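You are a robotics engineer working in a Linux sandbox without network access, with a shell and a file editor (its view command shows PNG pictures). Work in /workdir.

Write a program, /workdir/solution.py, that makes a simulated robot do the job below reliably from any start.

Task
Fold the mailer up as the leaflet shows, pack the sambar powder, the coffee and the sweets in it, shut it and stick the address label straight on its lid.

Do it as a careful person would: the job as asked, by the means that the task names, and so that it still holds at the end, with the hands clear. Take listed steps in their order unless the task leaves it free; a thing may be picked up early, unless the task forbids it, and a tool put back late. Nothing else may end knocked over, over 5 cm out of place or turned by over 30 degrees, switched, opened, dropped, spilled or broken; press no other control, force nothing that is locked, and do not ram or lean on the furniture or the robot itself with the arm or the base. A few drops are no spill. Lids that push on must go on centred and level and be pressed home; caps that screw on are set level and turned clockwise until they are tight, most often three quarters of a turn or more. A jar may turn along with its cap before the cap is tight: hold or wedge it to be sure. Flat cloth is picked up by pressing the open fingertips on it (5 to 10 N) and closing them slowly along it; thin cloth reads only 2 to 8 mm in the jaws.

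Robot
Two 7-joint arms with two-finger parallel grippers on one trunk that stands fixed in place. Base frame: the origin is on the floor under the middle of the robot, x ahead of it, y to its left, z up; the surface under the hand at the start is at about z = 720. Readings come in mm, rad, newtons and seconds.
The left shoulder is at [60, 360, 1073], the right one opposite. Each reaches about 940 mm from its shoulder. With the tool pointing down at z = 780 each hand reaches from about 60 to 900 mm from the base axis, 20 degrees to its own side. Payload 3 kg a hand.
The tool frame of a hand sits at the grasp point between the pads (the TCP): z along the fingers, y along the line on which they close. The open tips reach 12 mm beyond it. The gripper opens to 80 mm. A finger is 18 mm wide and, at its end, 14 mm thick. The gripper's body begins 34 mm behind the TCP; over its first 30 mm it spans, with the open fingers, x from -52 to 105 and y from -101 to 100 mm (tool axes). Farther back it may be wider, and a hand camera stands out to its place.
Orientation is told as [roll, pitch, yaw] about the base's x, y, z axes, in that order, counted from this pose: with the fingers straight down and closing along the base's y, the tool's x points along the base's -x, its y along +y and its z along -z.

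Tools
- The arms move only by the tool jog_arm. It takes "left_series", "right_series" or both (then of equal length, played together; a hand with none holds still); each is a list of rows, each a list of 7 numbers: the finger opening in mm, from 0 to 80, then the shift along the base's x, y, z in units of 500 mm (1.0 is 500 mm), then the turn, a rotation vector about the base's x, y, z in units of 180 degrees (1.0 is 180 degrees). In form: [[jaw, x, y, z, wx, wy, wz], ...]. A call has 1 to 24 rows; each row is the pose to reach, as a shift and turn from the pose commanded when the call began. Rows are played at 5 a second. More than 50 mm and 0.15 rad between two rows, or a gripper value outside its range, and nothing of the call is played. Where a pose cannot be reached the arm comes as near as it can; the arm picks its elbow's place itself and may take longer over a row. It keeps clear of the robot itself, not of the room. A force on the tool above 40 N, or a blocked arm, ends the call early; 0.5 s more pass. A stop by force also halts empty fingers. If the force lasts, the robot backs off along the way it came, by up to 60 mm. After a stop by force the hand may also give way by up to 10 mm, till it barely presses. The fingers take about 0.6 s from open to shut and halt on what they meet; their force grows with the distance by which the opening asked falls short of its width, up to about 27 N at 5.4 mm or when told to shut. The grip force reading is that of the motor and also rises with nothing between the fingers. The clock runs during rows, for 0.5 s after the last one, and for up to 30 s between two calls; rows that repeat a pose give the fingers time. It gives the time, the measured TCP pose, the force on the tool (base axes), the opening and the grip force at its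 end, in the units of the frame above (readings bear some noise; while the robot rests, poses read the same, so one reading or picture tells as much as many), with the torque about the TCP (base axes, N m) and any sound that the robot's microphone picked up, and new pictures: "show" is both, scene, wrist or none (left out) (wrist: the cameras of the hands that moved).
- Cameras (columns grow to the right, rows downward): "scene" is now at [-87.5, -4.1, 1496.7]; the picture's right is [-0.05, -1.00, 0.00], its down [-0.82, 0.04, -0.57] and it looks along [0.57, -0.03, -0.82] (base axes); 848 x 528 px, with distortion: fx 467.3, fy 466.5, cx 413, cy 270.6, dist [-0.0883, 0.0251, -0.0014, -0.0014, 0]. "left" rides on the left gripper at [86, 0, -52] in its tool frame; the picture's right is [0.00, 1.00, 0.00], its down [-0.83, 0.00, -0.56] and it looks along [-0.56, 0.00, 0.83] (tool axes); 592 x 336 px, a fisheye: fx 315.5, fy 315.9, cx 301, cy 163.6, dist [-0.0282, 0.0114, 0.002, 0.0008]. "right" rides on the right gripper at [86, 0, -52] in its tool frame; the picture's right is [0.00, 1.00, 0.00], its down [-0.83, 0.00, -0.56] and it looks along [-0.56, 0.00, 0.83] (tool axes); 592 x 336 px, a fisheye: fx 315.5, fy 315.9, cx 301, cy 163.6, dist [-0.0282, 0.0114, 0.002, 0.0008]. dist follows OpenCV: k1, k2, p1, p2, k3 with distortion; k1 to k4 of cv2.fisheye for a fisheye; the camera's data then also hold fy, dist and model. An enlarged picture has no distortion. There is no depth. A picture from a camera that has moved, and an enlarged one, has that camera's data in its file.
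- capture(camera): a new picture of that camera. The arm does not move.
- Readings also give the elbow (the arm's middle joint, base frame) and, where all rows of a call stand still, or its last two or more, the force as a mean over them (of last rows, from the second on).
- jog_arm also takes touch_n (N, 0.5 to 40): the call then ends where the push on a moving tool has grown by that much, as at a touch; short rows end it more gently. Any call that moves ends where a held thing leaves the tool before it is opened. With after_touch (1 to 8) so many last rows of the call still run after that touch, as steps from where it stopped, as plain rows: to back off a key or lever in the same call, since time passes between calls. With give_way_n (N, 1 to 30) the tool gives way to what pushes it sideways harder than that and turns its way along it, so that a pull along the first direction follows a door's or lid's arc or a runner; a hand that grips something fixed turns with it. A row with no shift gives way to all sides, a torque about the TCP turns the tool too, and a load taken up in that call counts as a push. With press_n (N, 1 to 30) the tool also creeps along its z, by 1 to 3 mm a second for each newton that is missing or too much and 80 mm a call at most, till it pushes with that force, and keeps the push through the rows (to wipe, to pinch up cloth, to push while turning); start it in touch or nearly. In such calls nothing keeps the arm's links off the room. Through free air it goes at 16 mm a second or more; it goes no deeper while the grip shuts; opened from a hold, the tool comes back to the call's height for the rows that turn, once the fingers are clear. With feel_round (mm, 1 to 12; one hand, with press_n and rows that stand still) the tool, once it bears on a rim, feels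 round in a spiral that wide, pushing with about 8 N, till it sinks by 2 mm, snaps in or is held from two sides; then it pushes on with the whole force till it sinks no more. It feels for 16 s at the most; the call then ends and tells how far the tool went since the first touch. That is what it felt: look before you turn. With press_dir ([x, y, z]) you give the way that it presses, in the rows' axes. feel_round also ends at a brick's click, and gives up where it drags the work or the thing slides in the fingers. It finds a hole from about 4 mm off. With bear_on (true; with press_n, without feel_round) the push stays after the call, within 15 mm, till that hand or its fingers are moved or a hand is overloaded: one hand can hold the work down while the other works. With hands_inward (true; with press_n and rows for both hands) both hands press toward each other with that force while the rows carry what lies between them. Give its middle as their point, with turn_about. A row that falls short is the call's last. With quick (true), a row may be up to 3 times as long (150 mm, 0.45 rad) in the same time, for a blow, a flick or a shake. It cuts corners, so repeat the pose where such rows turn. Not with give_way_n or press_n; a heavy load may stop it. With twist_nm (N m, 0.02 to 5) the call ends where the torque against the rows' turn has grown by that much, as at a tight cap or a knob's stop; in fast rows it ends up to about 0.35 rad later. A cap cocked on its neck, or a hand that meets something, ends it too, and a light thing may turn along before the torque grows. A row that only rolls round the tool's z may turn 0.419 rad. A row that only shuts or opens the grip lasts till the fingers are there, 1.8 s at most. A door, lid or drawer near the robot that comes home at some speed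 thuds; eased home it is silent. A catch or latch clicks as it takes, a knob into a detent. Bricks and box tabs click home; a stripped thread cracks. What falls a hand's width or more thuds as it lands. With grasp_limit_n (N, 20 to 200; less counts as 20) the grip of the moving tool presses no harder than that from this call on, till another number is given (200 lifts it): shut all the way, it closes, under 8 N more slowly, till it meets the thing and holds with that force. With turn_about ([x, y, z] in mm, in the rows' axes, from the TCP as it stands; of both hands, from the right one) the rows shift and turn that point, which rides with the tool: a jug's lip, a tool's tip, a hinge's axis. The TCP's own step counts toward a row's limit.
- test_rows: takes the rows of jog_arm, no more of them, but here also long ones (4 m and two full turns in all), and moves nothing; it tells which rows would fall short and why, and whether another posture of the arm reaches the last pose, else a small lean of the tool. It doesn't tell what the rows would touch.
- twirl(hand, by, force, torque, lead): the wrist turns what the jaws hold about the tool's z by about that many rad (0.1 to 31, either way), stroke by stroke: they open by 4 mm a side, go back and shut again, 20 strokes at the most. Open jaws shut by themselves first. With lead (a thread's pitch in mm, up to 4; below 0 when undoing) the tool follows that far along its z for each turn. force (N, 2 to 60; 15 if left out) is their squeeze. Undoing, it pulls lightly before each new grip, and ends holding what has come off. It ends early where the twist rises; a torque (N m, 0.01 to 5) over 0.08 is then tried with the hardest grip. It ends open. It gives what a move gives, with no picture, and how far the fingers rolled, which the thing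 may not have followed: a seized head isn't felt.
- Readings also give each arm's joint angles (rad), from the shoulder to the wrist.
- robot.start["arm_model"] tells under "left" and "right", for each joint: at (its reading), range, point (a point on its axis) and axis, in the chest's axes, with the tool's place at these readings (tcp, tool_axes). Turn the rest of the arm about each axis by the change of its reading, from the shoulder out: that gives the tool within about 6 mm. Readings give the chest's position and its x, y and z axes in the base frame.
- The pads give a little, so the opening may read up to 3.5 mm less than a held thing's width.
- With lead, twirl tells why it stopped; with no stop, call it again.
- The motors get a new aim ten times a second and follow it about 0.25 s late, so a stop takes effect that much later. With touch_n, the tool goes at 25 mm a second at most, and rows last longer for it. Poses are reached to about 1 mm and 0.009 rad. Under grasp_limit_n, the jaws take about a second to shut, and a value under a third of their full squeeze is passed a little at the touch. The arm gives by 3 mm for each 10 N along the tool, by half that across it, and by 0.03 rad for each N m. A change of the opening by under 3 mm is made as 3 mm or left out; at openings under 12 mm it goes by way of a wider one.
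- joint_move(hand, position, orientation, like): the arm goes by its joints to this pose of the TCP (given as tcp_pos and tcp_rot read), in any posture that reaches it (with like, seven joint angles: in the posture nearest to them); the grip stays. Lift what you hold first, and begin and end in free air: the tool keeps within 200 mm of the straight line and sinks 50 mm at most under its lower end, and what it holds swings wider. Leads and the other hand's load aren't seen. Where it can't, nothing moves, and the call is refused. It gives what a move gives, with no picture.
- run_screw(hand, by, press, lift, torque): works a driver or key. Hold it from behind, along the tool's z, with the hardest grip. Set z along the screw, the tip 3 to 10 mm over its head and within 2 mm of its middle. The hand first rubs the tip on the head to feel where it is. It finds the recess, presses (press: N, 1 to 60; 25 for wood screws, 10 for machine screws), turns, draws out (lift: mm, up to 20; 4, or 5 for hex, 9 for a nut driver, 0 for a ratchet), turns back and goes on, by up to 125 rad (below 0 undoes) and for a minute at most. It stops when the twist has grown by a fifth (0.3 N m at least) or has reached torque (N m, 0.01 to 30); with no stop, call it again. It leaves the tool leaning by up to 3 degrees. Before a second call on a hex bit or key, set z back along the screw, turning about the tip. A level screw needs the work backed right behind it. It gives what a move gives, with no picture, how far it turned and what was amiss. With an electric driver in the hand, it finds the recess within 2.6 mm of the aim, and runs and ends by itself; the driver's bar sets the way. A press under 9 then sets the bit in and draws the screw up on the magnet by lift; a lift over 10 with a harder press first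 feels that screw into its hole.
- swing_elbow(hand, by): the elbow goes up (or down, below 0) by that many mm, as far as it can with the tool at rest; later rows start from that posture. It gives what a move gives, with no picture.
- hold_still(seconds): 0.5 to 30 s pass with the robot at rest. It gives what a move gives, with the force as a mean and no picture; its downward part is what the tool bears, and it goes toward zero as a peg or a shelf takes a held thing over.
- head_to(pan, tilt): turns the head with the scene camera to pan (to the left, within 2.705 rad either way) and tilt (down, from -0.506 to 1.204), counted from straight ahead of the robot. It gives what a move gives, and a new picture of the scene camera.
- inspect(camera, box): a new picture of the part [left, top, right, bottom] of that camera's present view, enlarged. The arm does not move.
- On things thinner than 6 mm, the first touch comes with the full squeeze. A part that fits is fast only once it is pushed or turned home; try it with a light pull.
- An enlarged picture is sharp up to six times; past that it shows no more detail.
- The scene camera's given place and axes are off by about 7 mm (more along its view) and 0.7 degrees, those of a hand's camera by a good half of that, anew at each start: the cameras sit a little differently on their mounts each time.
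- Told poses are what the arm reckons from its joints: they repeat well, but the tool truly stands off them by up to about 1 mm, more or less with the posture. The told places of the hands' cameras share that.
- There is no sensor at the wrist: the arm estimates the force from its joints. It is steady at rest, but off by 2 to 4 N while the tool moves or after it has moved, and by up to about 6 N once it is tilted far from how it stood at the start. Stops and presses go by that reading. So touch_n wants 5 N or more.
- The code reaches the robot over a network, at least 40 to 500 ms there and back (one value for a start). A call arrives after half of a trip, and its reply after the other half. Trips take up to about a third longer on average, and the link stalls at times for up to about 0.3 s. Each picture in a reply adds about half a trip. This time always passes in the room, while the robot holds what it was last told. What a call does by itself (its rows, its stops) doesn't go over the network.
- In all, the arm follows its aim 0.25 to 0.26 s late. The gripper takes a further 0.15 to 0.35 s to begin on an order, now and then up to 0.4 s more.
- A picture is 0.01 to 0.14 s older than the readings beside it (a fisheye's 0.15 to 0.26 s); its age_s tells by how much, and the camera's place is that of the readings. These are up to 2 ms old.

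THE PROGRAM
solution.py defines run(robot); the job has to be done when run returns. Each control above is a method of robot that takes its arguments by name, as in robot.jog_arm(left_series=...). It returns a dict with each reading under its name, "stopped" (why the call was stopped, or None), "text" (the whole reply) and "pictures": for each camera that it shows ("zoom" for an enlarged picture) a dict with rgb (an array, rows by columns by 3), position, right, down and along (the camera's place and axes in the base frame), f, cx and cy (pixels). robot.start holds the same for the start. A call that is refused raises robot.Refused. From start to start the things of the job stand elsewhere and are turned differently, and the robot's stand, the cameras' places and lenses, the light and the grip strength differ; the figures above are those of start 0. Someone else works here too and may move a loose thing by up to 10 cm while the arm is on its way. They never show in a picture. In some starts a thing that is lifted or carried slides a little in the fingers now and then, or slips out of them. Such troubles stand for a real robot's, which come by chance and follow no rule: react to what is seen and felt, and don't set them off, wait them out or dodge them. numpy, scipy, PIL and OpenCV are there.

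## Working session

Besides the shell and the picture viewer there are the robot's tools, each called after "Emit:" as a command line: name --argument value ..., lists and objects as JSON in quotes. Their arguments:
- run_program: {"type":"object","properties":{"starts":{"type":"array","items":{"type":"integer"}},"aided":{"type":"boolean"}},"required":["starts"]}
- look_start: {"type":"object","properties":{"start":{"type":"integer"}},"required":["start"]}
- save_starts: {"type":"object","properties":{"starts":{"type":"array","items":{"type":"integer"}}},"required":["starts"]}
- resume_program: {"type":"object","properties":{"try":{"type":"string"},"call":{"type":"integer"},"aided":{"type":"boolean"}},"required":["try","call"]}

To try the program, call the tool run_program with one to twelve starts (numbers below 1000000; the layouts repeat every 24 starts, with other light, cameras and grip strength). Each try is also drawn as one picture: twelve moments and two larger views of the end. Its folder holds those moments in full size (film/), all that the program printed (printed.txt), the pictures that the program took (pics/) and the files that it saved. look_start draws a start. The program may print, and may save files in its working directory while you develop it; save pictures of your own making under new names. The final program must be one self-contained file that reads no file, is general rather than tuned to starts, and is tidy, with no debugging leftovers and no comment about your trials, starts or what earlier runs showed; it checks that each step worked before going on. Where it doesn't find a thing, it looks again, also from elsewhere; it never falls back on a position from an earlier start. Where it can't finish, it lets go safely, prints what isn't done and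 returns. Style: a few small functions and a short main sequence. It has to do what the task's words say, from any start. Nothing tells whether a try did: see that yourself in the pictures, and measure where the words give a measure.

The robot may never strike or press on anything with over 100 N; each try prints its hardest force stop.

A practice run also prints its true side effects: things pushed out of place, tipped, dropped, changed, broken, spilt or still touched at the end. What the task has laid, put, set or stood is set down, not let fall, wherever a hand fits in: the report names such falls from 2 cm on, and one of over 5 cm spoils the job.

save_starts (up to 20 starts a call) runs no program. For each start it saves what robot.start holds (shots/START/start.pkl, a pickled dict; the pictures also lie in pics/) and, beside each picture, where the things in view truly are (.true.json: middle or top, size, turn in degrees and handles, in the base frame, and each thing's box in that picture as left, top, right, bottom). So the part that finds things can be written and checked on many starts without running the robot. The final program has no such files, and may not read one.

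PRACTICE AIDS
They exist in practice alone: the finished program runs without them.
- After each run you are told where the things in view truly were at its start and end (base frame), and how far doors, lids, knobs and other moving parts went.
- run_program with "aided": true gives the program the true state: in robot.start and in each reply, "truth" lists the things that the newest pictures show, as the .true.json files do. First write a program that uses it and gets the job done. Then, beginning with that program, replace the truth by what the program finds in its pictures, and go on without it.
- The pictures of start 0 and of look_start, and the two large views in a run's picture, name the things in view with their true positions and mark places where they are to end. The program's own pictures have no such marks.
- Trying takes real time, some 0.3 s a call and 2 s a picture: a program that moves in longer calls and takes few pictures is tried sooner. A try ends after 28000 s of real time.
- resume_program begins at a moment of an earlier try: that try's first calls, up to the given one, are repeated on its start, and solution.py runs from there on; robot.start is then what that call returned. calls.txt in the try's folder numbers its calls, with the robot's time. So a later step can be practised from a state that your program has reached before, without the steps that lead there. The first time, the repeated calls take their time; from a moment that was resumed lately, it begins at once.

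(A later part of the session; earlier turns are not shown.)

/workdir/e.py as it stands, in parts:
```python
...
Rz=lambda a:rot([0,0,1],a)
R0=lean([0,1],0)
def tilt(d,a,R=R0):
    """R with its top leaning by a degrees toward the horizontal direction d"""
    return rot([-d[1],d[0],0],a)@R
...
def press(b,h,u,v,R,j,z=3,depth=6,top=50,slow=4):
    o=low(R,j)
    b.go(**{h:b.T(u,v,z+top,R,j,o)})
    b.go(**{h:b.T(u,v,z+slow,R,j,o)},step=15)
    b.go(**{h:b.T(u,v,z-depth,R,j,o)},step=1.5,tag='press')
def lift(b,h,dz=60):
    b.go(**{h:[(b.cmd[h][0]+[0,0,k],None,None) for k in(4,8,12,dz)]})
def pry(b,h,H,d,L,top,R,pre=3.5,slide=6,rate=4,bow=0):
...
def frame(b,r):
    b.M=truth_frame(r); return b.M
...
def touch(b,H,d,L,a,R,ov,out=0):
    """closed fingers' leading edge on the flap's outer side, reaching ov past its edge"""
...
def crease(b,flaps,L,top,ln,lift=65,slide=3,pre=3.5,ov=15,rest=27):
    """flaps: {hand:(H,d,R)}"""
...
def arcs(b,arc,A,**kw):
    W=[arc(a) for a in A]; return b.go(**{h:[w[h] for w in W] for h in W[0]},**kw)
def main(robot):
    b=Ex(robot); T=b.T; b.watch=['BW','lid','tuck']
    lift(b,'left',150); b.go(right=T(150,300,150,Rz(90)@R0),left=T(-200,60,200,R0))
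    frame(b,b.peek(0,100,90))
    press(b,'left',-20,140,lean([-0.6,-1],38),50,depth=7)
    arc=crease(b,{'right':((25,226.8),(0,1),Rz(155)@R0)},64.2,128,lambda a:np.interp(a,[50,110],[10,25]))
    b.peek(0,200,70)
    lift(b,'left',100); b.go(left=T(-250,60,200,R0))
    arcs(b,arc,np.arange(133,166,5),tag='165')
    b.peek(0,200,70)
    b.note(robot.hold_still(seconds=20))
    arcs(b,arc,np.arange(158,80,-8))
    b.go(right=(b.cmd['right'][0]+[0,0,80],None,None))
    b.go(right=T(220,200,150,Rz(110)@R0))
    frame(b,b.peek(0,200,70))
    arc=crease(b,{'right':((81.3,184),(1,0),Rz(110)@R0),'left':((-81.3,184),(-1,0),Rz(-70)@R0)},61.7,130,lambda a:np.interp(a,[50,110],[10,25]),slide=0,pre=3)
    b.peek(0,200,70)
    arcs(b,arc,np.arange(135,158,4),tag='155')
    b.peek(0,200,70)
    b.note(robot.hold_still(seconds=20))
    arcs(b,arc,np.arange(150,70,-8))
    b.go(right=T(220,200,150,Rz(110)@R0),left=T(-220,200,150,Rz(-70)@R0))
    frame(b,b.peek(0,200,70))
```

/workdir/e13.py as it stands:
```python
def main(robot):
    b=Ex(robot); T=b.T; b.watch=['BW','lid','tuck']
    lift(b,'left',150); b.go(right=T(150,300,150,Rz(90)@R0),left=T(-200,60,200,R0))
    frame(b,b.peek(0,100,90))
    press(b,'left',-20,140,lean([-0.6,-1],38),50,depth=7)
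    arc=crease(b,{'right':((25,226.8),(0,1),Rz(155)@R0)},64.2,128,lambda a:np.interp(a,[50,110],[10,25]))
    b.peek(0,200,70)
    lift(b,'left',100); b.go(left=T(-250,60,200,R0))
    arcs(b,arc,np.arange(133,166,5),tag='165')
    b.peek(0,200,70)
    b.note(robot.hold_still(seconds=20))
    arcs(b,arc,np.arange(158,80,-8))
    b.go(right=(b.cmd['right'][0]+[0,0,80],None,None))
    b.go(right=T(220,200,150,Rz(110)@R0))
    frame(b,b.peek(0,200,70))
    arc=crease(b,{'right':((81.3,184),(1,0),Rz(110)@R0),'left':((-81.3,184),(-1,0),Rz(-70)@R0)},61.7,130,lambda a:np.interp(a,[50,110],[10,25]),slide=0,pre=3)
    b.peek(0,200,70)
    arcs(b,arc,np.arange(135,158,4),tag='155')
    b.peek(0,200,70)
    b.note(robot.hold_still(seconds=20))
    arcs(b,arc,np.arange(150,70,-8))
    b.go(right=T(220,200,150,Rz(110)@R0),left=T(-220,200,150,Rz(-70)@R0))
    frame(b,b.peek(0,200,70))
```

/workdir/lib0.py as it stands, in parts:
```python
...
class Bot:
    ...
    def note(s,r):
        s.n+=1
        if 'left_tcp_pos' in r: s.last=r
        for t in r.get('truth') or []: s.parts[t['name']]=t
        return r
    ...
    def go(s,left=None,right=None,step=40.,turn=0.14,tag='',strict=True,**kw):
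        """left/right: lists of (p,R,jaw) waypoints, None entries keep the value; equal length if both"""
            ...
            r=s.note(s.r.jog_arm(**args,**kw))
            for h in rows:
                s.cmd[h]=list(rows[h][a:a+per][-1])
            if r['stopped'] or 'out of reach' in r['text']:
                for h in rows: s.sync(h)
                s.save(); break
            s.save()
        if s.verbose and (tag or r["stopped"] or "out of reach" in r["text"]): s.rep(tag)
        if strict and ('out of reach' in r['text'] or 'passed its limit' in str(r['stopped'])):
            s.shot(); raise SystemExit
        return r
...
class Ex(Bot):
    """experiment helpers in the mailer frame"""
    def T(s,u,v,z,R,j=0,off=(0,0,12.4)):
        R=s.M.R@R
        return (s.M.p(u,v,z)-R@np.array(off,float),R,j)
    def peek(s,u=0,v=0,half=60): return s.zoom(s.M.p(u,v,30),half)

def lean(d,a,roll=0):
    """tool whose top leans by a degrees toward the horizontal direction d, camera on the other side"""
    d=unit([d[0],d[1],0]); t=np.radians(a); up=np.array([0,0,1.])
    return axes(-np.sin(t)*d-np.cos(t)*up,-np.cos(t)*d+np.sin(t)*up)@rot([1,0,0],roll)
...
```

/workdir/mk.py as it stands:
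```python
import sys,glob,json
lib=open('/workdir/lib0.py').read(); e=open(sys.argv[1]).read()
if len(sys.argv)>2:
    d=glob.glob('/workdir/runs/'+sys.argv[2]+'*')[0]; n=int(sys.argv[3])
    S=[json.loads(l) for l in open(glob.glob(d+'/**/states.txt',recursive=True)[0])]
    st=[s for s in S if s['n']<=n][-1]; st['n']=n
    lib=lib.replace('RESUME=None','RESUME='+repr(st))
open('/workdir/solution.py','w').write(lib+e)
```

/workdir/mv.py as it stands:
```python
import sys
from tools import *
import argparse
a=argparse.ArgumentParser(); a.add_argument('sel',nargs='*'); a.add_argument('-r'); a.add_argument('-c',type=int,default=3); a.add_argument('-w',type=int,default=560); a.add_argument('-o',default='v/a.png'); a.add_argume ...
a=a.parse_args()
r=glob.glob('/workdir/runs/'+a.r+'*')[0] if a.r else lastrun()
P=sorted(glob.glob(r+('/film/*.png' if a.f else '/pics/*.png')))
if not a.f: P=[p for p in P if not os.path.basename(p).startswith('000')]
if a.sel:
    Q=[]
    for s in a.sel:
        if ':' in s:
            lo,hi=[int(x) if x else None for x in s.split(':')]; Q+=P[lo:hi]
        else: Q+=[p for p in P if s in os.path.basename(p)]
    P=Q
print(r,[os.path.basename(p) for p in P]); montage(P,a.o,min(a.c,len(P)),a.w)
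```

View /workdir/runs/029_start5/film.png

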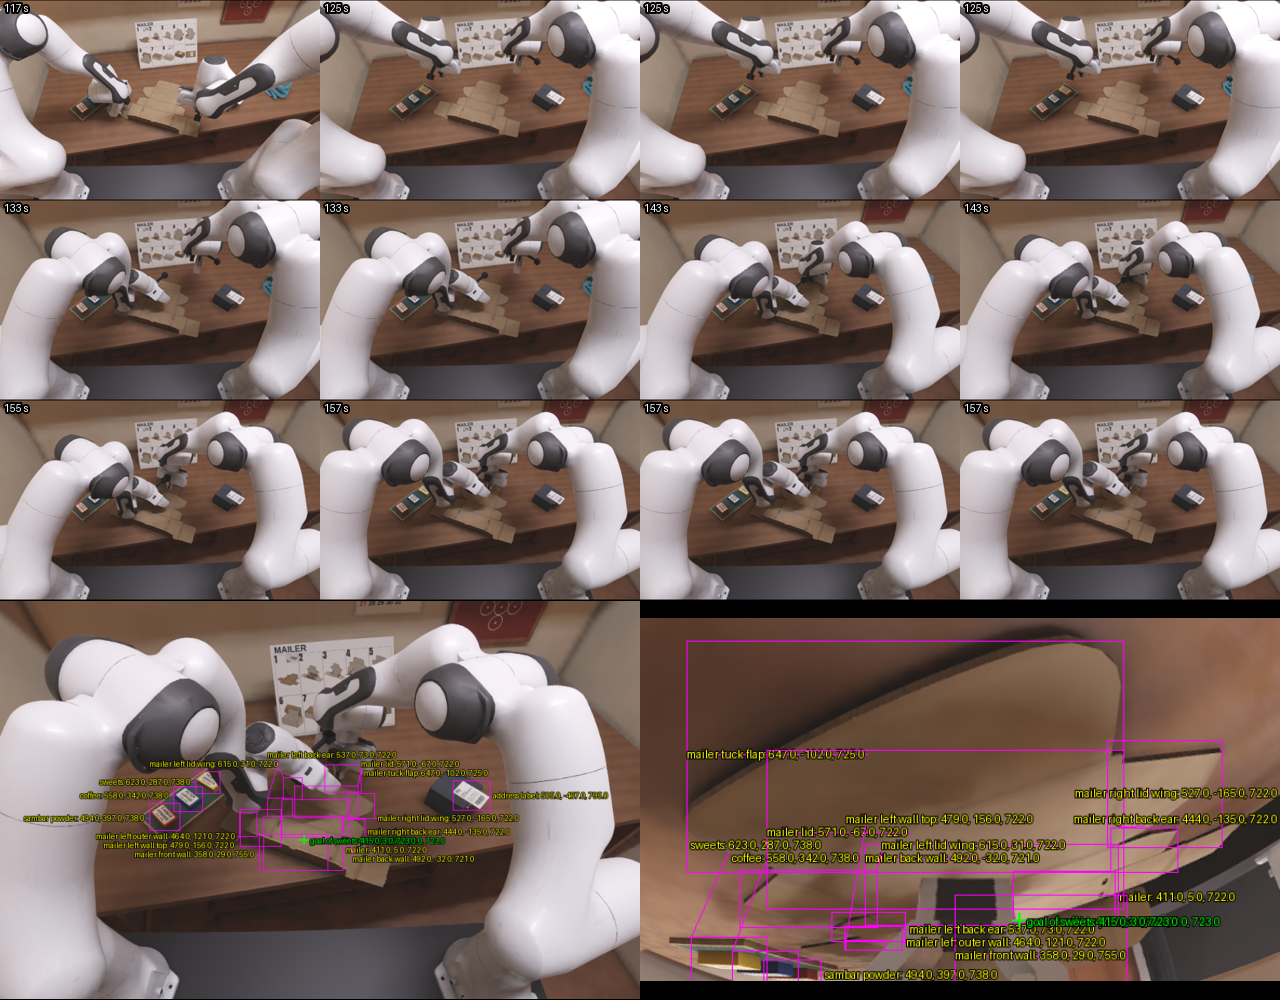

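```bash
cd /workdir; python3 - <<'EOF'
s=open('e13.py').read()
s=s.replace("press(b,'left',-20,140,lean([-0.6,-1],38),50,depth=7)","press(b,'left',-30,138,tilt((0,-1),18),70,depth=7,top=90)")
s=s.replace("((25,226.8),(0,1)","((30,226.8),(0,1)").replace("64.2,128","64.2,125")
s=s.replace("lift(b,'left',100); b.go(left=T(-250,60,200,R0))","lift(b,'left',16); b.go(left=T(-90,90,110,tilt((0,-1),18),70)); b.go(left=T(-250,60,200,R0))")
s=s.replace("np.arange(133,166,5)","np.arange(130,166,5)")
open('e13.py','w').write(s)
s=open('lib0.py').read()
s=s.replace("if strict and ('out of reach' in r['text'] or","if strict and ('out of reach' in r['text'] or 'blocked' in str(r['stopped']) or")
open('lib0.py','w').write(s)
s=open('mv.py').read()
s=s.replace("a=a.parse_args()","a.add_argument('-n',type=int); a=a.parse_args()").replace("if a.sel:","if a.n: P=P[-a.n:]\nif a.sel:")
open('mv.py','w').write(s)
EOF
cat x0.py x1.py e13.py > e.py; python3 mk.py e.py 029 53; ls runs/029*/pics | head -30
```

```text
071_scene.json
071_scene.png
072_zoom.json
072_zoom.png
084_zoom.json
084_zoom.png
087_zoom.json
087_zoom.png
089_scene.json
089_scene.png
```

Emit:
resume_program --try "029_start5" --call 53 --aided true

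```text
start 5: the program ran to its end; ended at 236 s after 39 calls; force stops 0; side effects: none; picture: runs/030_start5/film.png
truly, at the start (base frame, mm): mailer middle [489.0, -22.0, 721.0], turned -83.0 degrees; sambar powder middle [494.0, 397.0, 738.0], turned -135.0 degrees; mailer inside top [493.0, -22.0, 723.0], turned -83.0 degrees; coffee middle [558.0, 342.0, 738.0], turned -131.0 degrees; sweets middle [623.0, 287.0, 738.0], turned -127.0 degrees; address label middle [505.0, -467.0, 795.0], turned -46.0 degrees; mailer left inner wall middle [464.0, 179.0, 721.0], turned to 0.0 degrees (shut 90.0, open 0.0); mailer left wall top middle [468.0, 142.0, 721.0], turned to 0.0 degrees (shut 90.0, open 0.0); parcel goods board middle [558.0, 342.0, 724.0], turned -131.0 degrees; mailer left outer wall middle [473.0, 105.0, 721.0], turned to -0.0 degrees (shut 90.0, open 0.0); mailer left front ear middle [389.0, 80.0, 721.0], turned to -0.0 degrees (shut 90.0, open 0.0); mailer left back ear middle [561.0, 102.0, 721.0], turned to 0.0 degrees (shut 90.0, open 0.0); mailer right lid wing middle [677.0, -107.0, 721.0], turned to 0.0 degrees (shut 90.0, open 0.0); mailer right back ear middle [590.0, -124.0, 721.0], turned to 0.0 degrees (shut 90.0, open 0.0); mailer right inner wall middle [515.0, -224.0, 721.0], turned to 0.0 degrees (shut 90.0, open 0.0); mailer right wall top middle [510.0, -187.0, 721.0], turned to 0.0 degrees (shut 90.0, open 0.0)
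truly, at the end (base frame, mm): mailer middle [342.0, 32.0, 722.0], turned -118.0 degrees; sambar powder middle [494.0, 397.0, 738.0], turned -135.0 degrees; mailer inside top [346.0, 30.0, 723.0], turned -118.0 degrees; coffee middle [558.0, 342.0, 738.0], turned -131.0 degrees; sweets middle [623.0, 287.0, 738.0], turned -127.0 degrees; address label middle [505.0, -467.0, 795.0], turned -46.0 degrees; mailer left lid wing middle [535.0, 21.0, 747.0], turned to 94.0 degrees (shut 90.0, open 0.0); mailer right lid wing middle [459.0, -122.0, 747.0], turned to 92.1 degrees (shut 90.0, open 0.0); mailer right back ear middle [366.0, -109.0, 722.0], turned to 0.3 degrees (shut 90.0, open 0.0); mailer left back ear middle [473.0, 92.0, 722.0], turned to 0.6 degrees (shut 90.0, open 0.0); label feeder middle [534.0, -439.0, 757.0], turned -46.0 degrees; mailer tuck flap middle [556.0, -81.0, 749.0], turned to 62.2 degrees (shut 90.0, open 0.0); mailer right inner wall middle [247.0, -147.0, 722.0], turned to -0.1 degrees (shut 90.0, open 0.0); mailer right wall top middle [265.0, -114.0, 722.0], turned to -0.1 degrees (shut 90.0, open 0.0); mailer left inner wall middle [438.0, 211.0, 722.0], turned to 0.2 degrees (shut 90.0, open 0.0); mailer lid middle [497.0, -50.0, 721.0], turned to 0.0 degrees (shut 90.0, open 0.0)
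truly, parts that move: mailer left inner wall turns from 90 (shut) to 0 (open) degrees: 0 at the start, 0 to 0.2 on the way, 0.2 at the end; mailer left wall top turns from 90 (shut) to 0 (open) degrees: 0 at the start, -0.2 to 0 on the way, -0.2 at the end; mailer left outer wall turns from 90 (shut) to 0 (open) degrees: -0 at the start, -0 to 0.4 on the way, 0.2 at the end; mailer left front ear turns from 90 (shut) to 0 (open) degrees: -0 at the start, -1.2 to -0 on the way, -1.2 at the end; mailer left back ear turns from 90 (shut) to 0 (open) degrees: 0 at the start, 0 to 0.6 on the way, 0.6 at the end; mailer right lid wing turns from 90 (shut) to 0 (open) degrees: 0 at the start, 0 to 155 on the way, 92.1 at the end; mailer right back ear turns from 90 (shut) to 0 (open) degrees: 0 at the start, 0 to 0.3 on the way, 0.3 at the end; mailer right inner wall turns from 90 (shut) to 0 (open) degrees: 0 at the start, -0.1 to 0 on the way, -0.1 at the end
```

```bash
cd /workdir; ./lg | cut -c1-260; python3 mv.py -n 9 -w 400 -c 3 2>&1 | tail -1
```

```text
   [56] truth: LFE=-1, lid=-0, tuck=0, mailer [428.0, -20.0, 722.0] yaw -110.0 tilt 0
   [57] truth: LFE=-1, lid=-0, tuck=0, mailer [428.0, -20.0, 722.0] yaw -110.0 tilt 0
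[60] press: t=135.9 |l p(-30 135 18) e(-0.0 0.4 7.6) F(-4.2 -1.7 13.7) g70.0 |r p(150 299 163) e(-0.3 -0.9 0.2) F(-0.6 1.4 0.4) g0.0
[63] preload: t=142.9 |l p(-30 134 18) e(0.1 0.1 7.6) F(-3.7 -2.3 14.1) g70.0 |r p(22 304 13) e(0.8 3.7 0.8) F(2.3 9.2 -2.1) g0.0
[64] lifted: t=147.1 |l p(-30 134 18) e(0.3 -0.6 7.4) F(-4.0 -4.5 15.8) g70.0 |r p(23 267 70) e(1.3 2.6 2.0) F(4.6 5.9 2.4) g0.0
   [66] truth: BW=-0, FW=82, lid=0, tuck=30, mailer [428.0, -19.0, 722.0] yaw -110.0 tilt 0
[67] swept: t=154.9 |l p(-29 134 18) e(1.1 0.2 7.7) F(-2.4 -3.0 15.7) g70.0 |r p(21 215 49) e(-0.8 0.6 1.2) F(0.7 3.4 0.8) g0.0
   [68] truth: BW=-0, FW=82, lid=3, tuck=128, mailer [428.0, -20.0, 722.0] yaw -111.0 tilt 0
[72] 165: t=162.0 |l p(-250 60 212) e(0.0 -0.4 -0.2) F(0.5 1.2 -1.0) g0.0 |r p(38 170 34) e(-0.7 0.5 0.7) F(-0.4 2.2 0.6) g0.0
   [73] truth: BW=-0, lid=-0, tuck=62, mailer [353.0, 31.0, 722.0] yaw -120.0 tilt 0
   [78] truth: LFE=-1, tuck=62, mailer [352.0, 32.0, 722.0] yaw -120.0 tilt 0
[81] preload: t=196.1 |l p(-155 194 13) e(-1.7 0.1 0.5) F(-4.8 1.4 1.6) g0.0 |r p(155 174 13) e(1.5 -0.5 0.6) F(7.7 0.9 1.9) g0.0
[82] lifted: t=200.1 |l p(-121 194 67) e(-0.7 -0.1 0.9) F(-3.2 0.3 2.1) g0.0 |r p(121 175 67) e(0.2 0.1 0.9) F(3.1 1.3 0.6) g0.0
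   [84] truth: BW=-0, LLW=23, RLW=31, lid=0, tuck=62, mailer [351.0, 40.0, 722.0] yaw -119.0 tilt 0
[85] swept: t=208.1 |l p(-69 193 44) e(0.3 -0.8 0.3) F(-1.1 1.3 0.3) g0.0 |r p(69 175 44) e(-0.4 0.4 0.5) F(1.3 0.9 1.1) g0.0
   [86] truth: BW=-0, LLW=134, RLW=127, lid=0, tuck=62, mailer [345.0, 35.0, 722.0] yaw -119.0 tilt 0
[87] 155: t=210.2 |l p(-45 184 34) e(-0.1 -0.2 0.7) F(-0.9 2.8 0.5) g0.0 |r p(44 184 34) e(-0.8 0.1 0.1) F(1.9 0.1 -0.6) g0.0
   [88] truth: BW=-0, LLW=156, RLW=155, lid=0, tuck=62, mailer [342.0, 32.0, 722.0] yaw -118.0 tilt 0
   [92] truth: LLW=94, RLW=92, lid=0, tuck=62, mailer [342.0, 32.0, 722.0] yaw -118.0 tilt 0
/workdir/runs/030_start5 ['076_zoom.png', '087_zoom.png', '090_zoom.png', '095_zoom.png', '101_zoom.png', '108_zoom.png', '111_zoom.png', '113_zoom.png', '118_zoom.png']
```

```bash
cd /workdir; cat >> x1.py <<'EOF'
def chain(b,u,th,ph,t,j=0,r=24):
    e=lambda a:np.array([0,np.cos(np.radians(a)),np.sin(np.radians(a))])
    P=np.array([u,54,1.5])+68.3*e(th)+104.5*e(th+ph)+r*e(th+ph+t)
    return b.T(*P,tilt((0,1),90-th-ph-t,Rz(90)@R0),j)
def dense(K,step=5):
    K=np.array(K,float); W=[]
    for a,c in zip(K,K[1:]):
        n=int(np.abs(c-a).max()/step)+1; W+=[a+(c-a)*k/n for k in range(1,n+1)]
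    return W
def wings(b):
    T=b.T
    arc=crease(b,{'right':((81.3,184),(1,0),Rz(110)@R0),'left':((-81.3,184),(-1,0),Rz(-70)@R0)},61.7,158,lambda a:np.interp(a,[50,110],[10,25]),slide=0,pre=3)
    b.peek(0,200,70)
    b.note(b.r.hold_still(seconds=20))
    arcs(b,arc,np.arange(150,70,-8))
    b.go(right=T(220,200,150,Rz(110)@R0),left=T(-220,200,150,Rz(-70)@R0))
def backwall(b,t0=88,back=-100):
    T=b.T; u=-15
    press(b,'left',-165,0,tilt((-1,0),15,Rz(-90)@R0),70,depth=9,top=120)
    b.go(right=chain(b,u,0,0,t0,50,r=110)); b.go(right=chain(b,u,0,0,t0,50),step=15)
    b.go(right=[chain(b,u,0,0,t0,j) for j in(30,15,0,0,0)],tag='pinched')
    b.go(right=[chain(b,u,*k) for k in dense([(0,0,t0),(0,0,t0-22),(15,-24,t0-18),(30,-40,t0-13)],4)],tag='tent')
    b.peek(0,100,90)
    b.go(right=[chain(b,u,*k) for k in dense([(30,-40,t0-13),(50,-50,80),(80,back*0.65,80)])],tag='80')
    b.peek(0,100,90)
    b.go(right=[chain(b,u,*k) for k in dense([(80,back*0.65,80),(138,back,80)])],tag='138')
    b.peek(0,100,90)
    b.note(b.r.hold_still(seconds=25))
    b.go(right=[chain(b,u,*k) for k in dense([(138,back,80),(82,back*0.55,85)],7)],tag='82')
    b.go(right=[(None,None,j) for j in(15,30,30,30)]+[chain(b,u,82,back*0.55,85,30,r=100)])
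EOF
cat > e14.py <<'EOF'
def main(robot):
    b=Ex(robot); T=b.T; b.watch=['BW','lid','tuck']
    d=(0,1); R=Rz(155)@R0
    arc=lambda a:{'right':touch(b,(30,226.8-1),d,64.2,a,tilt(d,np.interp(a,[125,150],[25,30]),R),15)}
    arcs(b,arc,np.arange(129,151,4),tag='150')
    b.peek(0,200,70)
    b.note(robot.hold_still(seconds=20))
    arcs(b,arc,np.arange(142,70,-8))
    b.go(right=(b.cmd['right'][0]+[0,0,80],None,None))
    b.go(right=T(220,200,150,Rz(110)@R0))
    lift(b,'left',100); b.go(left=T(-220,200,150,Rz(-70)@R0))
    frame(b,b.peek(0,200,70))
    wings(b)
    frame(b,b.peek(0,100,90))
    backwall(b)
    b.go(right=T(250,0,200,Rz(90)@R0)); lift(b,'left',120)
    frame(b,b.peek(0,60,70))
EOF
cat x0.py x1.py e14.py > e.py; python3 mk.py e.py 030 68
```

```text
(no output)
```

Emit:
resume_program --try "030_start5" --call 68 --aided true

```text
start 5: the program ran to its end; ended at 296 s after 41 calls; force stops 0; side effects: none; picture: runs/031_start5/film.png
truly, at the start (base frame, mm): mailer middle [489.0, -22.0, 721.0], turned -83.0 degrees; sambar powder middle [494.0, 397.0, 738.0], turned -135.0 degrees; mailer inside top [493.0, -22.0, 723.0], turned -83.0 degrees; coffee middle [558.0, 342.0, 738.0], turned -131.0 degrees; sweets middle [623.0, 287.0, 738.0], turned -127.0 degrees; address label middle [505.0, -467.0, 795.0], turned -46.0 degrees; mailer left inner wall middle [464.0, 179.0, 721.0], turned to 0.0 degrees (shut 90.0, open 0.0); mailer left wall top middle [468.0, 142.0, 721.0], turned to 0.0 degrees (shut 90.0, open 0.0); parcel goods board middle [558.0, 342.0, 724.0], turned -131.0 degrees; mailer left outer wall middle [473.0, 105.0, 721.0], turned to -0.0 degrees (shut 90.0, open 0.0); mailer left front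 ear middle [389.0, 80.0, 721.0], turned to -0.0 degrees (shut 90.0, open 0.0); mailer left back ear middle [561.0, 102.0, 721.0], turned to 0.0 degrees (shut 90.0, open 0.0); mailer right lid wing middle [677.0, -107.0, 721.0], turned to 0.0 degrees (shut 90.0, open 0.0); mailer right back ear middle [590.0, -124.0, 721.0], turned to 0.0 degrees (shut 90.0, open 0.0); mailer right inner wall middle [515.0, -224.0, 721.0], turned to 0.0 degrees (shut 90.0, open 0.0); mailer right wall top middle [510.0, -187.0, 721.0], turned to 0.0 degrees (shut 90.0, open 0.0)
truly, at the end (base frame, mm): mailer middle [418.0, -34.0, 722.0], turned -108.0 degrees; sambar powder middle [494.0, 397.0, 738.0], turned -135.0 degrees; mailer inside top [421.0, -35.0, 723.0], turned -108.0 degrees; coffee middle [558.0, 342.0, 738.0], turned -131.0 degrees; address label middle [505.0, -467.0, 795.0], turned -46.0 degrees; mailer left front ear middle [396.0, 93.0, 754.0], turned to -1.1 degrees (shut 90.0, open 0.0); mailer left wall top middle [468.0, 124.0, 722.0], turned to -0.4 degrees (shut 90.0, open 0.0); mailer left inner wall middle [479.0, 160.0, 722.0], turned to 0.4 degrees (shut 90.0, open 0.0); mailer left outer wall middle [457.0, 88.0, 722.0], turned to 0.0 degrees (shut 90.0, open 0.0); mailer left back ear middle [535.0, 48.0, 722.0], turned to 0.4 degrees (shut 90.0, open 0.0); mailer left lid wing middle [566.0, 4.0, 779.0], turned to 92.3 degrees (shut 90.0, open 0.0); mailer front wall middle [362.0, -16.0, 755.0], turned to 82.0 degrees (shut 90.0, open 0.0); mailer right inner wall middle [356.0, -227.0, 722.0], turned to 0.0 degrees (shut 90.0, open 0.0); mailer right wall top middle [367.0, -192.0, 722.0], turned to 0.1 degrees (shut 90.0, open 0.0); mailer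 back wall middle [502.0, -61.0, 722.0], turned to 0.1 degrees (shut 90.0, open 0.0); mailer right front ear middle [327.0, -124.0, 754.0], turned to -1.1 degrees (shut 90.0, open 0.0)
truly, parts that move: mailer left inner wall turns from 90 (shut) to 0 (open) degrees: 0 at the start, 0 to 3.3 on the way, 0.4 at the end; mailer left wall top turns from 90 (shut) to 0 (open) degrees: 0 at the start, -0.5 to 2.4 on the way, -0.4 at the end; mailer left outer wall turns from 90 (shut) to 0 (open) degrees: -0 at the start, -5.6 to 0.3 on the way, 0 at the end; mailer left front ear turns from 90 (shut) to 0 (open) degrees: -0 at the start, -1.2 to -0 on the way, -1.1 at the end; mailer left back ear turns from 90 (shut) to 0 (open) degrees: 0 at the start, 0 to 0.4 on the way, 0.4 at the end; mailer right lid wing turns from 90 (shut) to 0 (open) degrees: 0 at the start, 0 to 160.8 on the way, 96.1 at the end; mailer right back ear turns from 90 (shut) to 0 (open) degrees: 0 at the start, 0 to 0.3 on the way, 0.3 at the end; mailer right inner wall turns from 90 (shut) to 0 (open) degrees: 0 at the start, 0 to 0 on the way, 0 at the end
```

```bash
cd /workdir; ./lg | cut -c1-260; python3 mv.py -n 9 -w 400 -c 3 2>&1 | tail -1
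```

```text
[69] 150: t=157.0 |l p(-29 135 18) e(1.3 0.4 7.8) F(-2.2 -2.1 14.7) g70.0 |r p(21 203 34) e(-0.2 0.0 1.7) F(-0.1 2.1 0.7) g0.0
   [70] truth: BW=-0, FW=82, lid=0, tuck=149, mailer [428.0, -20.0, 722.0] yaw -111.0 tilt 0
   [71] truth: BW=-0, FW=82, lid=0, tuck=149, mailer [428.0, -20.0, 722.0] yaw -111.0 tilt 0
   [78] truth: tuck=89, mailer [428.0, -19.0, 722.0] yaw -110.0 tilt 0
[81] preload: t=196.1 |l p(-156 194 13) e(-2.6 0.1 0.6) F(-7.2 -0.7 2.8) g0.0 |r p(154 175 13) e(1.1 0.4 0.9) F(5.9 1.1 0.5) g0.0
[82] lifted: t=200.1 |l p(-121 194 67) e(-0.9 -0.1 0.7) F(-2.8 0.7 1.5) g0.0 |r p(120 174 68) e(-0.3 -0.1 1.7) F(3.5 -0.1 1.7) g0.0
   [84] truth: BW=-0, LLW=30, RLW=31, lid=0, tuck=89, mailer [427.0, -19.0, 722.0] yaw -110.0 tilt 0
[86] swept: t=210.3 |l p(-32 175 39) e(-0.2 0.2 1.5) F(-1.6 3.7 2.1) g0.0 |r p(32 193 38) e(-0.2 -0.2 0.5) F(1.6 0.7 0.3) g0.0
   [87] truth: BW=-0, LLW=154, RLW=160, lid=-0, tuck=92, mailer [419.0, -34.0, 722.0] yaw -106.0 tilt 0
   [91] truth: LLW=92, RLW=96, lid=0, tuck=89, mailer [419.0, -34.0, 722.0] yaw -107.0 tilt 0
[94] press: t=242.7 |l p(-168 -0 17) e(0.1 -0.1 8.7) F(-0.2 -4.0 21.9) g70.0 |r p(213 192 163) e(-0.4 -0.4 0.3) F(0.6 0.6 -2.5) g0.0
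[97] pinched: t=248.9 |l p(-168 -0 17) e(0.2 -0.0 8.7) F(-0.2 -3.9 21.7) g70.0 |r p(-15 229 38) e(0.3 1.0 0.6) F(1.3 2.4 -0.5) g2.7
[98] tent: t=253.2 |l p(-168 -1 17) e(-0.1 -0.5 8.7) F(-1.6 -5.8 22.3) g70.0 |r p(-12 238 52) e(3.3 7.0 1.7) F(6.9 15.9 -0.7) g2.9
   [99] truth: BW=3, LFE=-1, LLW=92, RLW=96, lid=3, tuck=61, mailer [416.0, -33.0, 722.0] yaw -108.0 tilt 0
[100] 80: t=256.5 |l p(-169 -1 17) e(-0.7 -1.0 8.5) F(-2.3 -5.9 21.7) g70.0 |r p(-15 164 133) e(0.5 0.8 0.8) F(4.4 5.5 1.3) g2.7
   [101] truth: BW=1, LFE=-1, LLW=92, RLW=96, lid=62, tuck=33, mailer [416.0, -33.0, 722.0] yaw -108.0 tilt 0
[102] 138: t=259.9 |l p(-169 -1 17) e(-0.6 -0.9 8.5) F(-1.7 -5.8 22.1) g70.0 |r p(-16 69 144) e(-0.5 0.4 0.1) F(-1.0 2.5 0.3) g2.7
   [103] truth: BW=9, LFE=-1, LLW=92, RLW=96, lid=100, tuck=10, mailer [416.0, -33.0, 722.0] yaw -108.0 tilt 0
[105] 82: t=288.2 |l p(-169 -0 17) e(-0.5 -0.5 8.5) F(-1.2 -5.1 22.0) g70.0 |r p(-16 143 150) e(-0.5 -0.2 -0.1) F(1.3 -1.3 -0.9) g2.7
   [109] truth: BW=0, FW=82, LFE=-1, LLW=92, mailer [418.0, -34.0, 722.0] yaw -108.0 tilt 0
/workdir/runs/031_start5 ['094_zoom.png', '103_zoom.png', '110_zoom.png', '113_zoom.png', '118_zoom.png', '127_zoom.png', '129_zoom.png', '132_zoom.png', '139_zoom.png']
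```

View /workdir/v/a.png

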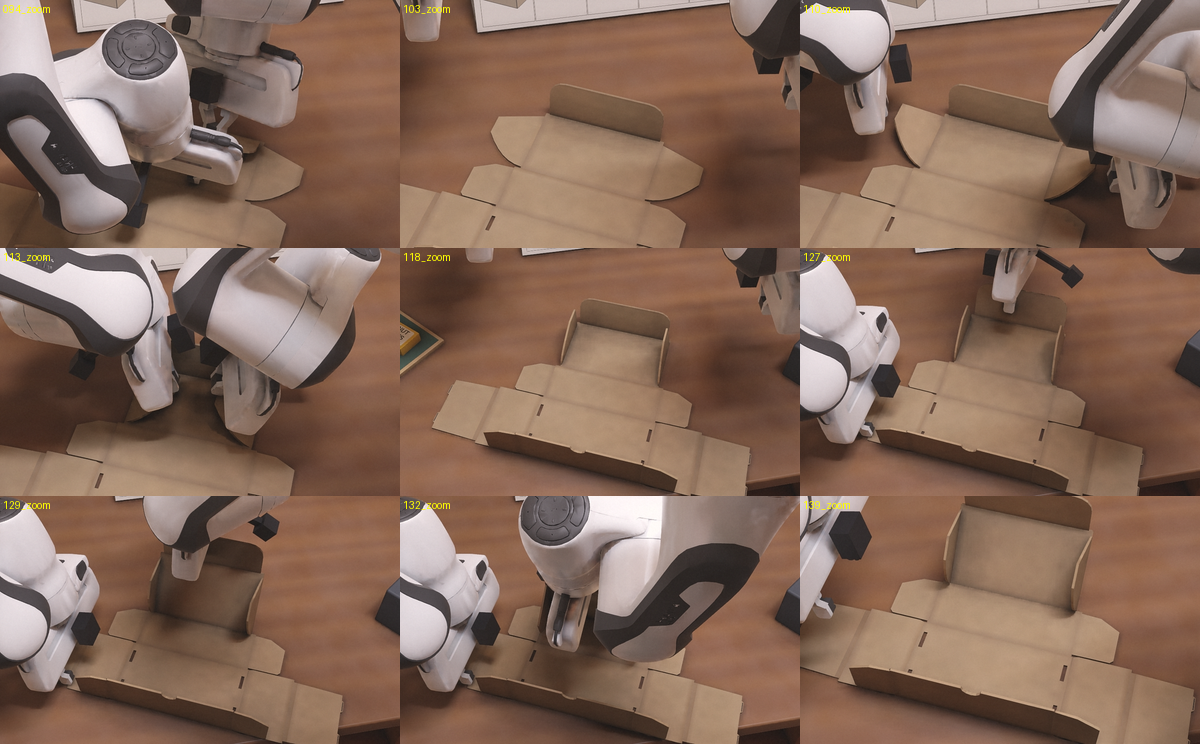

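```bash
cd /workdir; cat > e15.py <<'EOF'
def main(robot):
    b=Ex(robot); T=b.T; b.watch=['BW','lid','tuck']; u=-15
    b.go(right=[chain(b,u,0,0,t) for t in range(84,57,-4)],tag='back')
    b.peek(0,130,70)
    p,R,j=chain(b,u,0,0,60)
    for k in(4,8,12,18,26):
        b.go(right=(p+b.M.R@[0,-k,-1],R,j),step=1.5,tag=str(k))
        b.peek(0,130,70)
EOF
cat x0.py x1.py e15.py > e.py; python3 mk.py e.py 031 97
```

```text
(no output)
```

Emit:
resume_program --try "031_start5" --call 97 --aided true

```text
start 5: the program ran to its end; ended at 260 s after 13 calls; force stops 0; side effects: parcel flap is still touched; parcel left roll is still touched; parcel left inner is still touched; picture: runs/032_start5/film.png
truly, at the start (base frame, mm): mailer middle [489.0, -22.0, 721.0], turned -83.0 degrees; sambar powder middle [494.0, 397.0, 738.0], turned -135.0 degrees; mailer inside top [493.0, -22.0, 723.0], turned -83.0 degrees; coffee middle [558.0, 342.0, 738.0], turned -131.0 degrees; sweets middle [623.0, 287.0, 738.0], turned -127.0 degrees; address label middle [505.0, -467.0, 795.0], turned -46.0 degrees; mailer left inner wall middle [464.0, 179.0, 721.0], turned to 0.0 degrees (shut 90.0, open 0.0); mailer left wall top middle [468.0, 142.0, 721.0], turned to 0.0 degrees (shut 90.0, open 0.0); parcel goods board middle [558.0, 342.0, 724.0], turned -131.0 degrees; mailer left outer wall middle [473.0, 105.0, 721.0], turned to -0.0 degrees (shut 90.0, open 0.0); mailer left front ear middle [389.0, 80.0, 721.0], turned to -0.0 degrees (shut 90.0, open 0.0); mailer left back ear middle [561.0, 102.0, 721.0], turned to 0.0 degrees (shut 90.0, open 0.0); mailer right lid wing middle [677.0, -107.0, 721.0], turned to 0.0 degrees (shut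 90.0, open 0.0); mailer right back ear middle [590.0, -124.0, 721.0], turned to 0.0 degrees (shut 90.0, open 0.0); mailer right inner wall middle [515.0, -224.0, 721.0], turned to 0.0 degrees (shut 90.0, open 0.0); mailer right wall top middle [510.0, -187.0, 721.0], turned to 0.0 degrees (shut 90.0, open 0.0)
truly, at the end (base frame, mm): mailer middle [409.0, -29.0, 723.0], turned -110.0 degrees; sambar powder middle [494.0, 397.0, 738.0], turned -135.0 degrees; mailer inside top [413.0, -30.0, 725.0], turned -110.0 degrees; coffee middle [558.0, 342.0, 738.0], turned -131.0 degrees; address label middle [505.0, -467.0, 795.0], turned -46.0 degrees; mailer left wall top middle [465.0, 127.0, 721.0], turned to -0.5 degrees (shut 90.0, open 0.0); mailer tuck flap middle [635.0, -109.0, 751.0], turned to 66.1 degrees (shut 90.0, open 0.0); mailer left inner wall middle [478.0, 162.0, 721.0], turned to 0.5 degrees (shut 90.0, open 0.0); mailer left outer wall middle [452.0, 92.0, 722.0], turned to 1.0 degrees (shut 90.0, open 0.0); mailer lid middle [574.0, -88.0, 723.0], turned to -0.3 degrees (shut 90.0, open 0.0); mailer left front ear middle [392.0, 99.0, 754.0], turned to -1.1 degrees (shut 90.0, open 0.0); mailer left lid wing middle [601.0, -11.0, 747.0], turned to 92.3 degrees (shut 90.0, open 0.0); mailer left back ear middle [530.0, 49.0, 722.0], turned to 0.9 degrees (shut 90.0, open 0.0); mailer right lid wing middle [547.0, -162.0, 750.0], turned to 96.2 degrees (shut 90.0, open 0.0); mailer back wall middle [493.0, -59.0, 723.0], turned to 0.1 degrees (shut 90.0, open 0.0); mailer front wall middle [354.0, -8.0, 757.0], turned to 82.1 degrees (shut 90.0, open 0.0)
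truly, parts that move: mailer left inner wall turns from 90 (shut) to 0 (open) degrees: 0 at the start, 0 to 0.5 on the way, 0.5 at the end; mailer left wall top turns from 90 (shut) to 0 (open) degrees: 0 at the start, -0.5 to 0 on the way, -0.5 at the end; mailer left outer wall turns from 90 (shut) to 0 (open) degrees: -0 at the start, -0.4 to 1 on the way, 1 at the end; mailer left front ear turns from 90 (shut) to 0 (open) degrees: -0 at the start, -1.1 to -0 on the way, -1.1 at the end; mailer left back ear turns from 90 (shut) to 0 (open) degrees: 0 at the start, 0 to 0.9 on the way, 0.9 at the end; mailer right lid wing turns from 90 (shut) to 0 (open) degrees: 0 at the start, 0 to 160.8 on the way, 96.2 at the end; mailer right back ear turns from 90 (shut) to 0 (open) degrees: 0 at the start, 0 to 0.3 on the way, 0.3 at the end; mailer right inner wall turns from 90 (shut) to 0 (open) degrees: 0 at the start, 0 to 0 on the way, -0 at the end
```

```bash
cd /workdir; ./lg | cut -c1-260; python3 mv.py -n 6 -w 400 -c 3 2>&1 | tail -1
```

```text
[98] back: t=251.0 |l p(-168 -0 17) e(0.2 -0.1 8.7) F(-0.5 -4.2 22.1) g70.0 |r p(-15 246 34) e(0.1 1.2 0.7) F(3.3 3.9 0.4) g2.7
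   [99] truth: BW=0, LFE=-1, LLW=92, RLW=96, lid=-0, tuck=61, mailer [419.0, -34.0, 722.0] yaw -107.0 tilt 0
   [100] truth: BW=0, LFE=-1, LLW=92, RLW=96, lid=-0, tuck=61, mailer [419.0, -34.0, 722.0] yaw -107.0 tilt 0
[101] 4: t=252.8 |l p(-168 -0 17) e(0.1 -0.2 8.7) F(-0.5 -4.3 22.0) g70.0 |r p(-14 245 34) e(1.0 4.1 1.9) F(3.3 8.7 0.3) g2.7
   [102] truth: BW=0, LFE=-1, LLW=92, RLW=96, lid=-0, tuck=62, mailer [418.0, -34.0, 722.0] yaw -108.0 tilt 0
[103] 8: t=254.4 |l p(-168 -0 17) e(0.1 -0.4 8.7) F(-1.5 -5.1 22.2) g70.0 |r p(-13 244 34) e(2.1 6.6 2.3) F(5.4 13.0 -0.2) g2.7
   [104] truth: BW=0, LFE=-1, LLW=92, RLW=96, lid=-0, tuck=63, mailer [417.0, -34.0, 722.0] yaw -108.0 tilt 0
[105] 12: t=255.9 |l p(-168 -1 17) e(-0.3 -1.0 8.6) F(-2.3 -6.6 22.3) g70.0 |r p(-12 241 35) e(3.2 8.3 2.9) F(7.0 17.3 -0.6) g2.9
   [106] truth: BW=0, LFE=-1, LLW=92, RLW=96, lid=-0, tuck=63, mailer [416.0, -33.0, 722.0] yaw -108.0 tilt 0
[107] 18: t=257.6 |l p(-169 -2 17) e(-0.8 -2.1 8.5) F(-3.4 -9.9 23.2) g69.7 |r p(-10 238 35) e(5.3 10.9 3.3) F(10.1 21.3 -0.3) g3.1
   [108] truth: BW=0, LFE=-1, LLW=92, RLW=96, lid=-0, tuck=64, mailer [413.0, -31.0, 723.0] yaw -109.0 tilt 1
[109] 26: t=259.7 |l p(-169 -3 17) e(-1.3 -3.2 8.5) F(-5.2 -13.6 24.4) g69.2 |r p(-8 233 36) e(6.9 13.8 4.2) F(12.6 25.2 1.8) g3.4
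   [110] truth: BW=0, LBE=1, LFE=-1, LLW=92, LOW=1, RLW=96, lid=-0, tuck=66, mailer [409.0, -29.0, 723.0] yaw -110.0 tilt 1
/workdir/runs/032_start5 ['130_zoom.png', '132_zoom.png', '134_zoom.png', '136_zoom.png', '138_zoom.png', '140_zoom.png']
```

```bash
cd /workdir; cat >> x1.py <<'EOF'
def hook(b,u,th,ph,t,l,ov,j=70,out=0):
    """open jaws leaning l outward, the rear finger's inner side on the tuck's edge"""
    e=lambda a:np.array([0,np.cos(np.radians(a)),np.sin(np.radians(a))])
    P=np.array([u,54+out,1.5])+68.3*e(th)+104.5*e(th+ph)+64.2*e(th+ph+t)
    return b.T(*P,tilt((0,1),l,Rz(90)@R0),j,(0,-j/2,12.4-ov))
EOF
cat > e16.py <<'EOF'
def main(robot):
    b=Ex(robot); T=b.T; b.watch=['BW','lid','tuck']; u=-20
    b.go(right=T(60,280,100,R0))
    pry(b,'right',(-35,122),(0,1),169,46,Rz(-25)@R0,rate=6,slide=3,pre=3.5)
    b.go(right=T(60,320,120,Rz(90)@R0))
    frame(b,b.peek(0,100,90))
    b.go(right=[hook(b,u,0,13,1,30,-30,out=10),hook(b,u,0,13,1,30,33,out=12)],step=20)
    b.go(right=[hook(b,u,0,13,1,30,33,out=o) for o in(8,4,0,-3)],tag='hooked')
    b.peek(0,200,90)
    b.go(right=[hook(b,u,*k,33,out=-4) for k in dense([(0,13,1,30),(30,22,3,35)],3)],tag='raised')
    b.peek(0,200,90)
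    b.go(right=[hook(b,u,30,22,3,35,35,j,out=-4) for j in(55,40,25,10)]+[chain(b,u,30,22,3,0,r=30)]*3,tag='pinched')
    b.peek(0,200,90)
    K=[(30,22,3),(60,12,-12),(90,10,-28),(115,10,-40),(138,10,-50)]
    for a,c in zip(K,K[1:]):
        b.go(right=[chain(b,u,*k,r=30) for k in dense([a,c],4)],tag=str(c))
        b.peek(0,60,100)
    b.note(b.r.hold_still(seconds=25))
    b.go(right=[chain(b,u,*k,r=30) for k in dense([K[-1],(82,3,-15)],6)],tag='82')
    b.go(right=[(None,None,j) for j in(15,30,50,50)]+[chain(b,u,82,3,-15,50,r=110)])
    b.go(right=T(250,0,250,Rz(90)@R0))
    frame(b,b.peek(0,60,100))
EOF
cat x0.py x1.py e16.py > e.py; python3 mk.py e.py 027 49
```

```text
(no output)
```

Emit:
resume_program --try "027_start5" --call 49 --aided true

```text
start 5: the program ran to its end; ended at 194 s after 31 calls; force stops 0; side effects: parcel left inner is still touched; picture: runs/033_start5/film.png
truly, at the start (base frame, mm): mailer middle [489.0, -22.0, 721.0], turned -83.0 degrees; sambar powder middle [494.0, 397.0, 738.0], turned -135.0 degrees; mailer inside top [493.0, -22.0, 723.0], turned -83.0 degrees; coffee middle [558.0, 342.0, 738.0], turned -131.0 degrees; sweets middle [623.0, 287.0, 738.0], turned -127.0 degrees; address label middle [505.0, -467.0, 795.0], turned -46.0 degrees; mailer left inner wall middle [464.0, 179.0, 721.0], turned to 0.0 degrees (shut 90.0, open 0.0); mailer left wall top middle [468.0, 142.0, 721.0], turned to 0.0 degrees (shut 90.0, open 0.0); parcel goods board middle [558.0, 342.0, 724.0], turned -131.0 degrees; mailer left outer wall middle [473.0, 105.0, 721.0], turned to -0.0 degrees (shut 90.0, open 0.0); mailer left front ear middle [389.0, 80.0, 721.0], turned to -0.0 degrees (shut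 90.0, open 0.0); mailer left back ear middle [561.0, 102.0, 721.0], turned to 0.0 degrees (shut 90.0, open 0.0); mailer right lid wing middle [677.0, -107.0, 721.0], turned to 0.0 degrees (shut 90.0, open 0.0); mailer right back ear middle [590.0, -124.0, 721.0], turned to 0.0 degrees (shut 90.0, open 0.0); mailer right inner wall middle [515.0, -224.0, 721.0], turned to 0.0 degrees (shut 90.0, open 0.0); mailer right wall top middle [510.0, -187.0, 721.0], turned to 0.0 degrees (shut 90.0, open 0.0)
truly, at the end (base frame, mm): mailer middle [428.0, -19.0, 722.0], turned -110.0 degrees; sambar powder middle [494.0, 397.0, 738.0], turned -135.0 degrees; mailer inside top [432.0, -21.0, 723.0], turned -110.0 degrees; coffee middle [558.0, 342.0, 738.0], turned -131.0 degrees; address label middle [505.0, -467.0, 795.0], turned -46.0 degrees; mailer left inner wall middle [498.0, 171.0, 721.0], turned to 0.4 degrees (shut 90.0, open 0.0); mailer left wall top middle [485.0, 136.0, 721.0], turned to 0.1 degrees (shut 90.0, open 0.0); mailer left outer wall middle [472.0, 101.0, 722.0], turned to -0.6 degrees (shut 90.0, open 0.0); mailer left front ear middle [412.0, 108.0, 755.0], turned to -1.1 degrees (shut 90.0, open 0.0); mailer left back ear middle [527.0, 65.0, 754.0], turned to 0.6 degrees (shut 90.0, open 0.0); mailer left lid wing middle [533.0, 56.0, 840.0], turned to 0.0 degrees (shut 90.0, open 0.0); mailer front wall middle [373.0, 1.0, 756.0], turned to 82.5 degrees (shut 90.0, open 0.0); mailer back wall middle [488.0, -42.0, 755.0], turned to 72.5 degrees (shut 90.0, open 0.0); parcel goods board middle [558.0, 342.0, 724.0], turned -131.0 degrees; mailer right lid wing middle [459.0, -146.0, 839.0], turned to 0.2 degrees (shut 90.0, open 0.0); mailer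 lid middle [496.0, -45.0, 840.0], turned to 19.8 degrees (shut 90.0, open 0.0)
truly, parts that move: mailer left inner wall turns from 90 (shut) to 0 (open) degrees: 0 at the start, 0 to 2 on the way, 0.4 at the end; mailer left wall top turns from 90 (shut) to 0 (open) degrees: 0 at the start, -0.3 to 1.4 on the way, 0.1 at the end; mailer left outer wall turns from 90 (shut) to 0 (open) degrees: -0 at the start, -3.5 to 0.3 on the way, -0.6 at the end; mailer left front ear turns from 90 (shut) to 0 (open) degrees: -0 at the start, -1.2 to -0 on the way, -1.1 at the end; mailer left back ear turns from 90 (shut) to 0 (open) degrees: 0 at the start, 0 to 0.6 on the way, 0.6 at the end; mailer right lid wing turns from 90 (shut) to 0 (open) degrees: 0 at the start, 0 to 0.3 on the way, 0.2 at the end; mailer right back ear turns from 90 (shut) to 0 (open) degrees: 0 at the start, 0 to 0 on the way, 0 at the end; mailer right inner wall turns from 90 (shut) to 0 (open) degrees: 0 at the start, 0 to 0 on the way, -0 at the end
```

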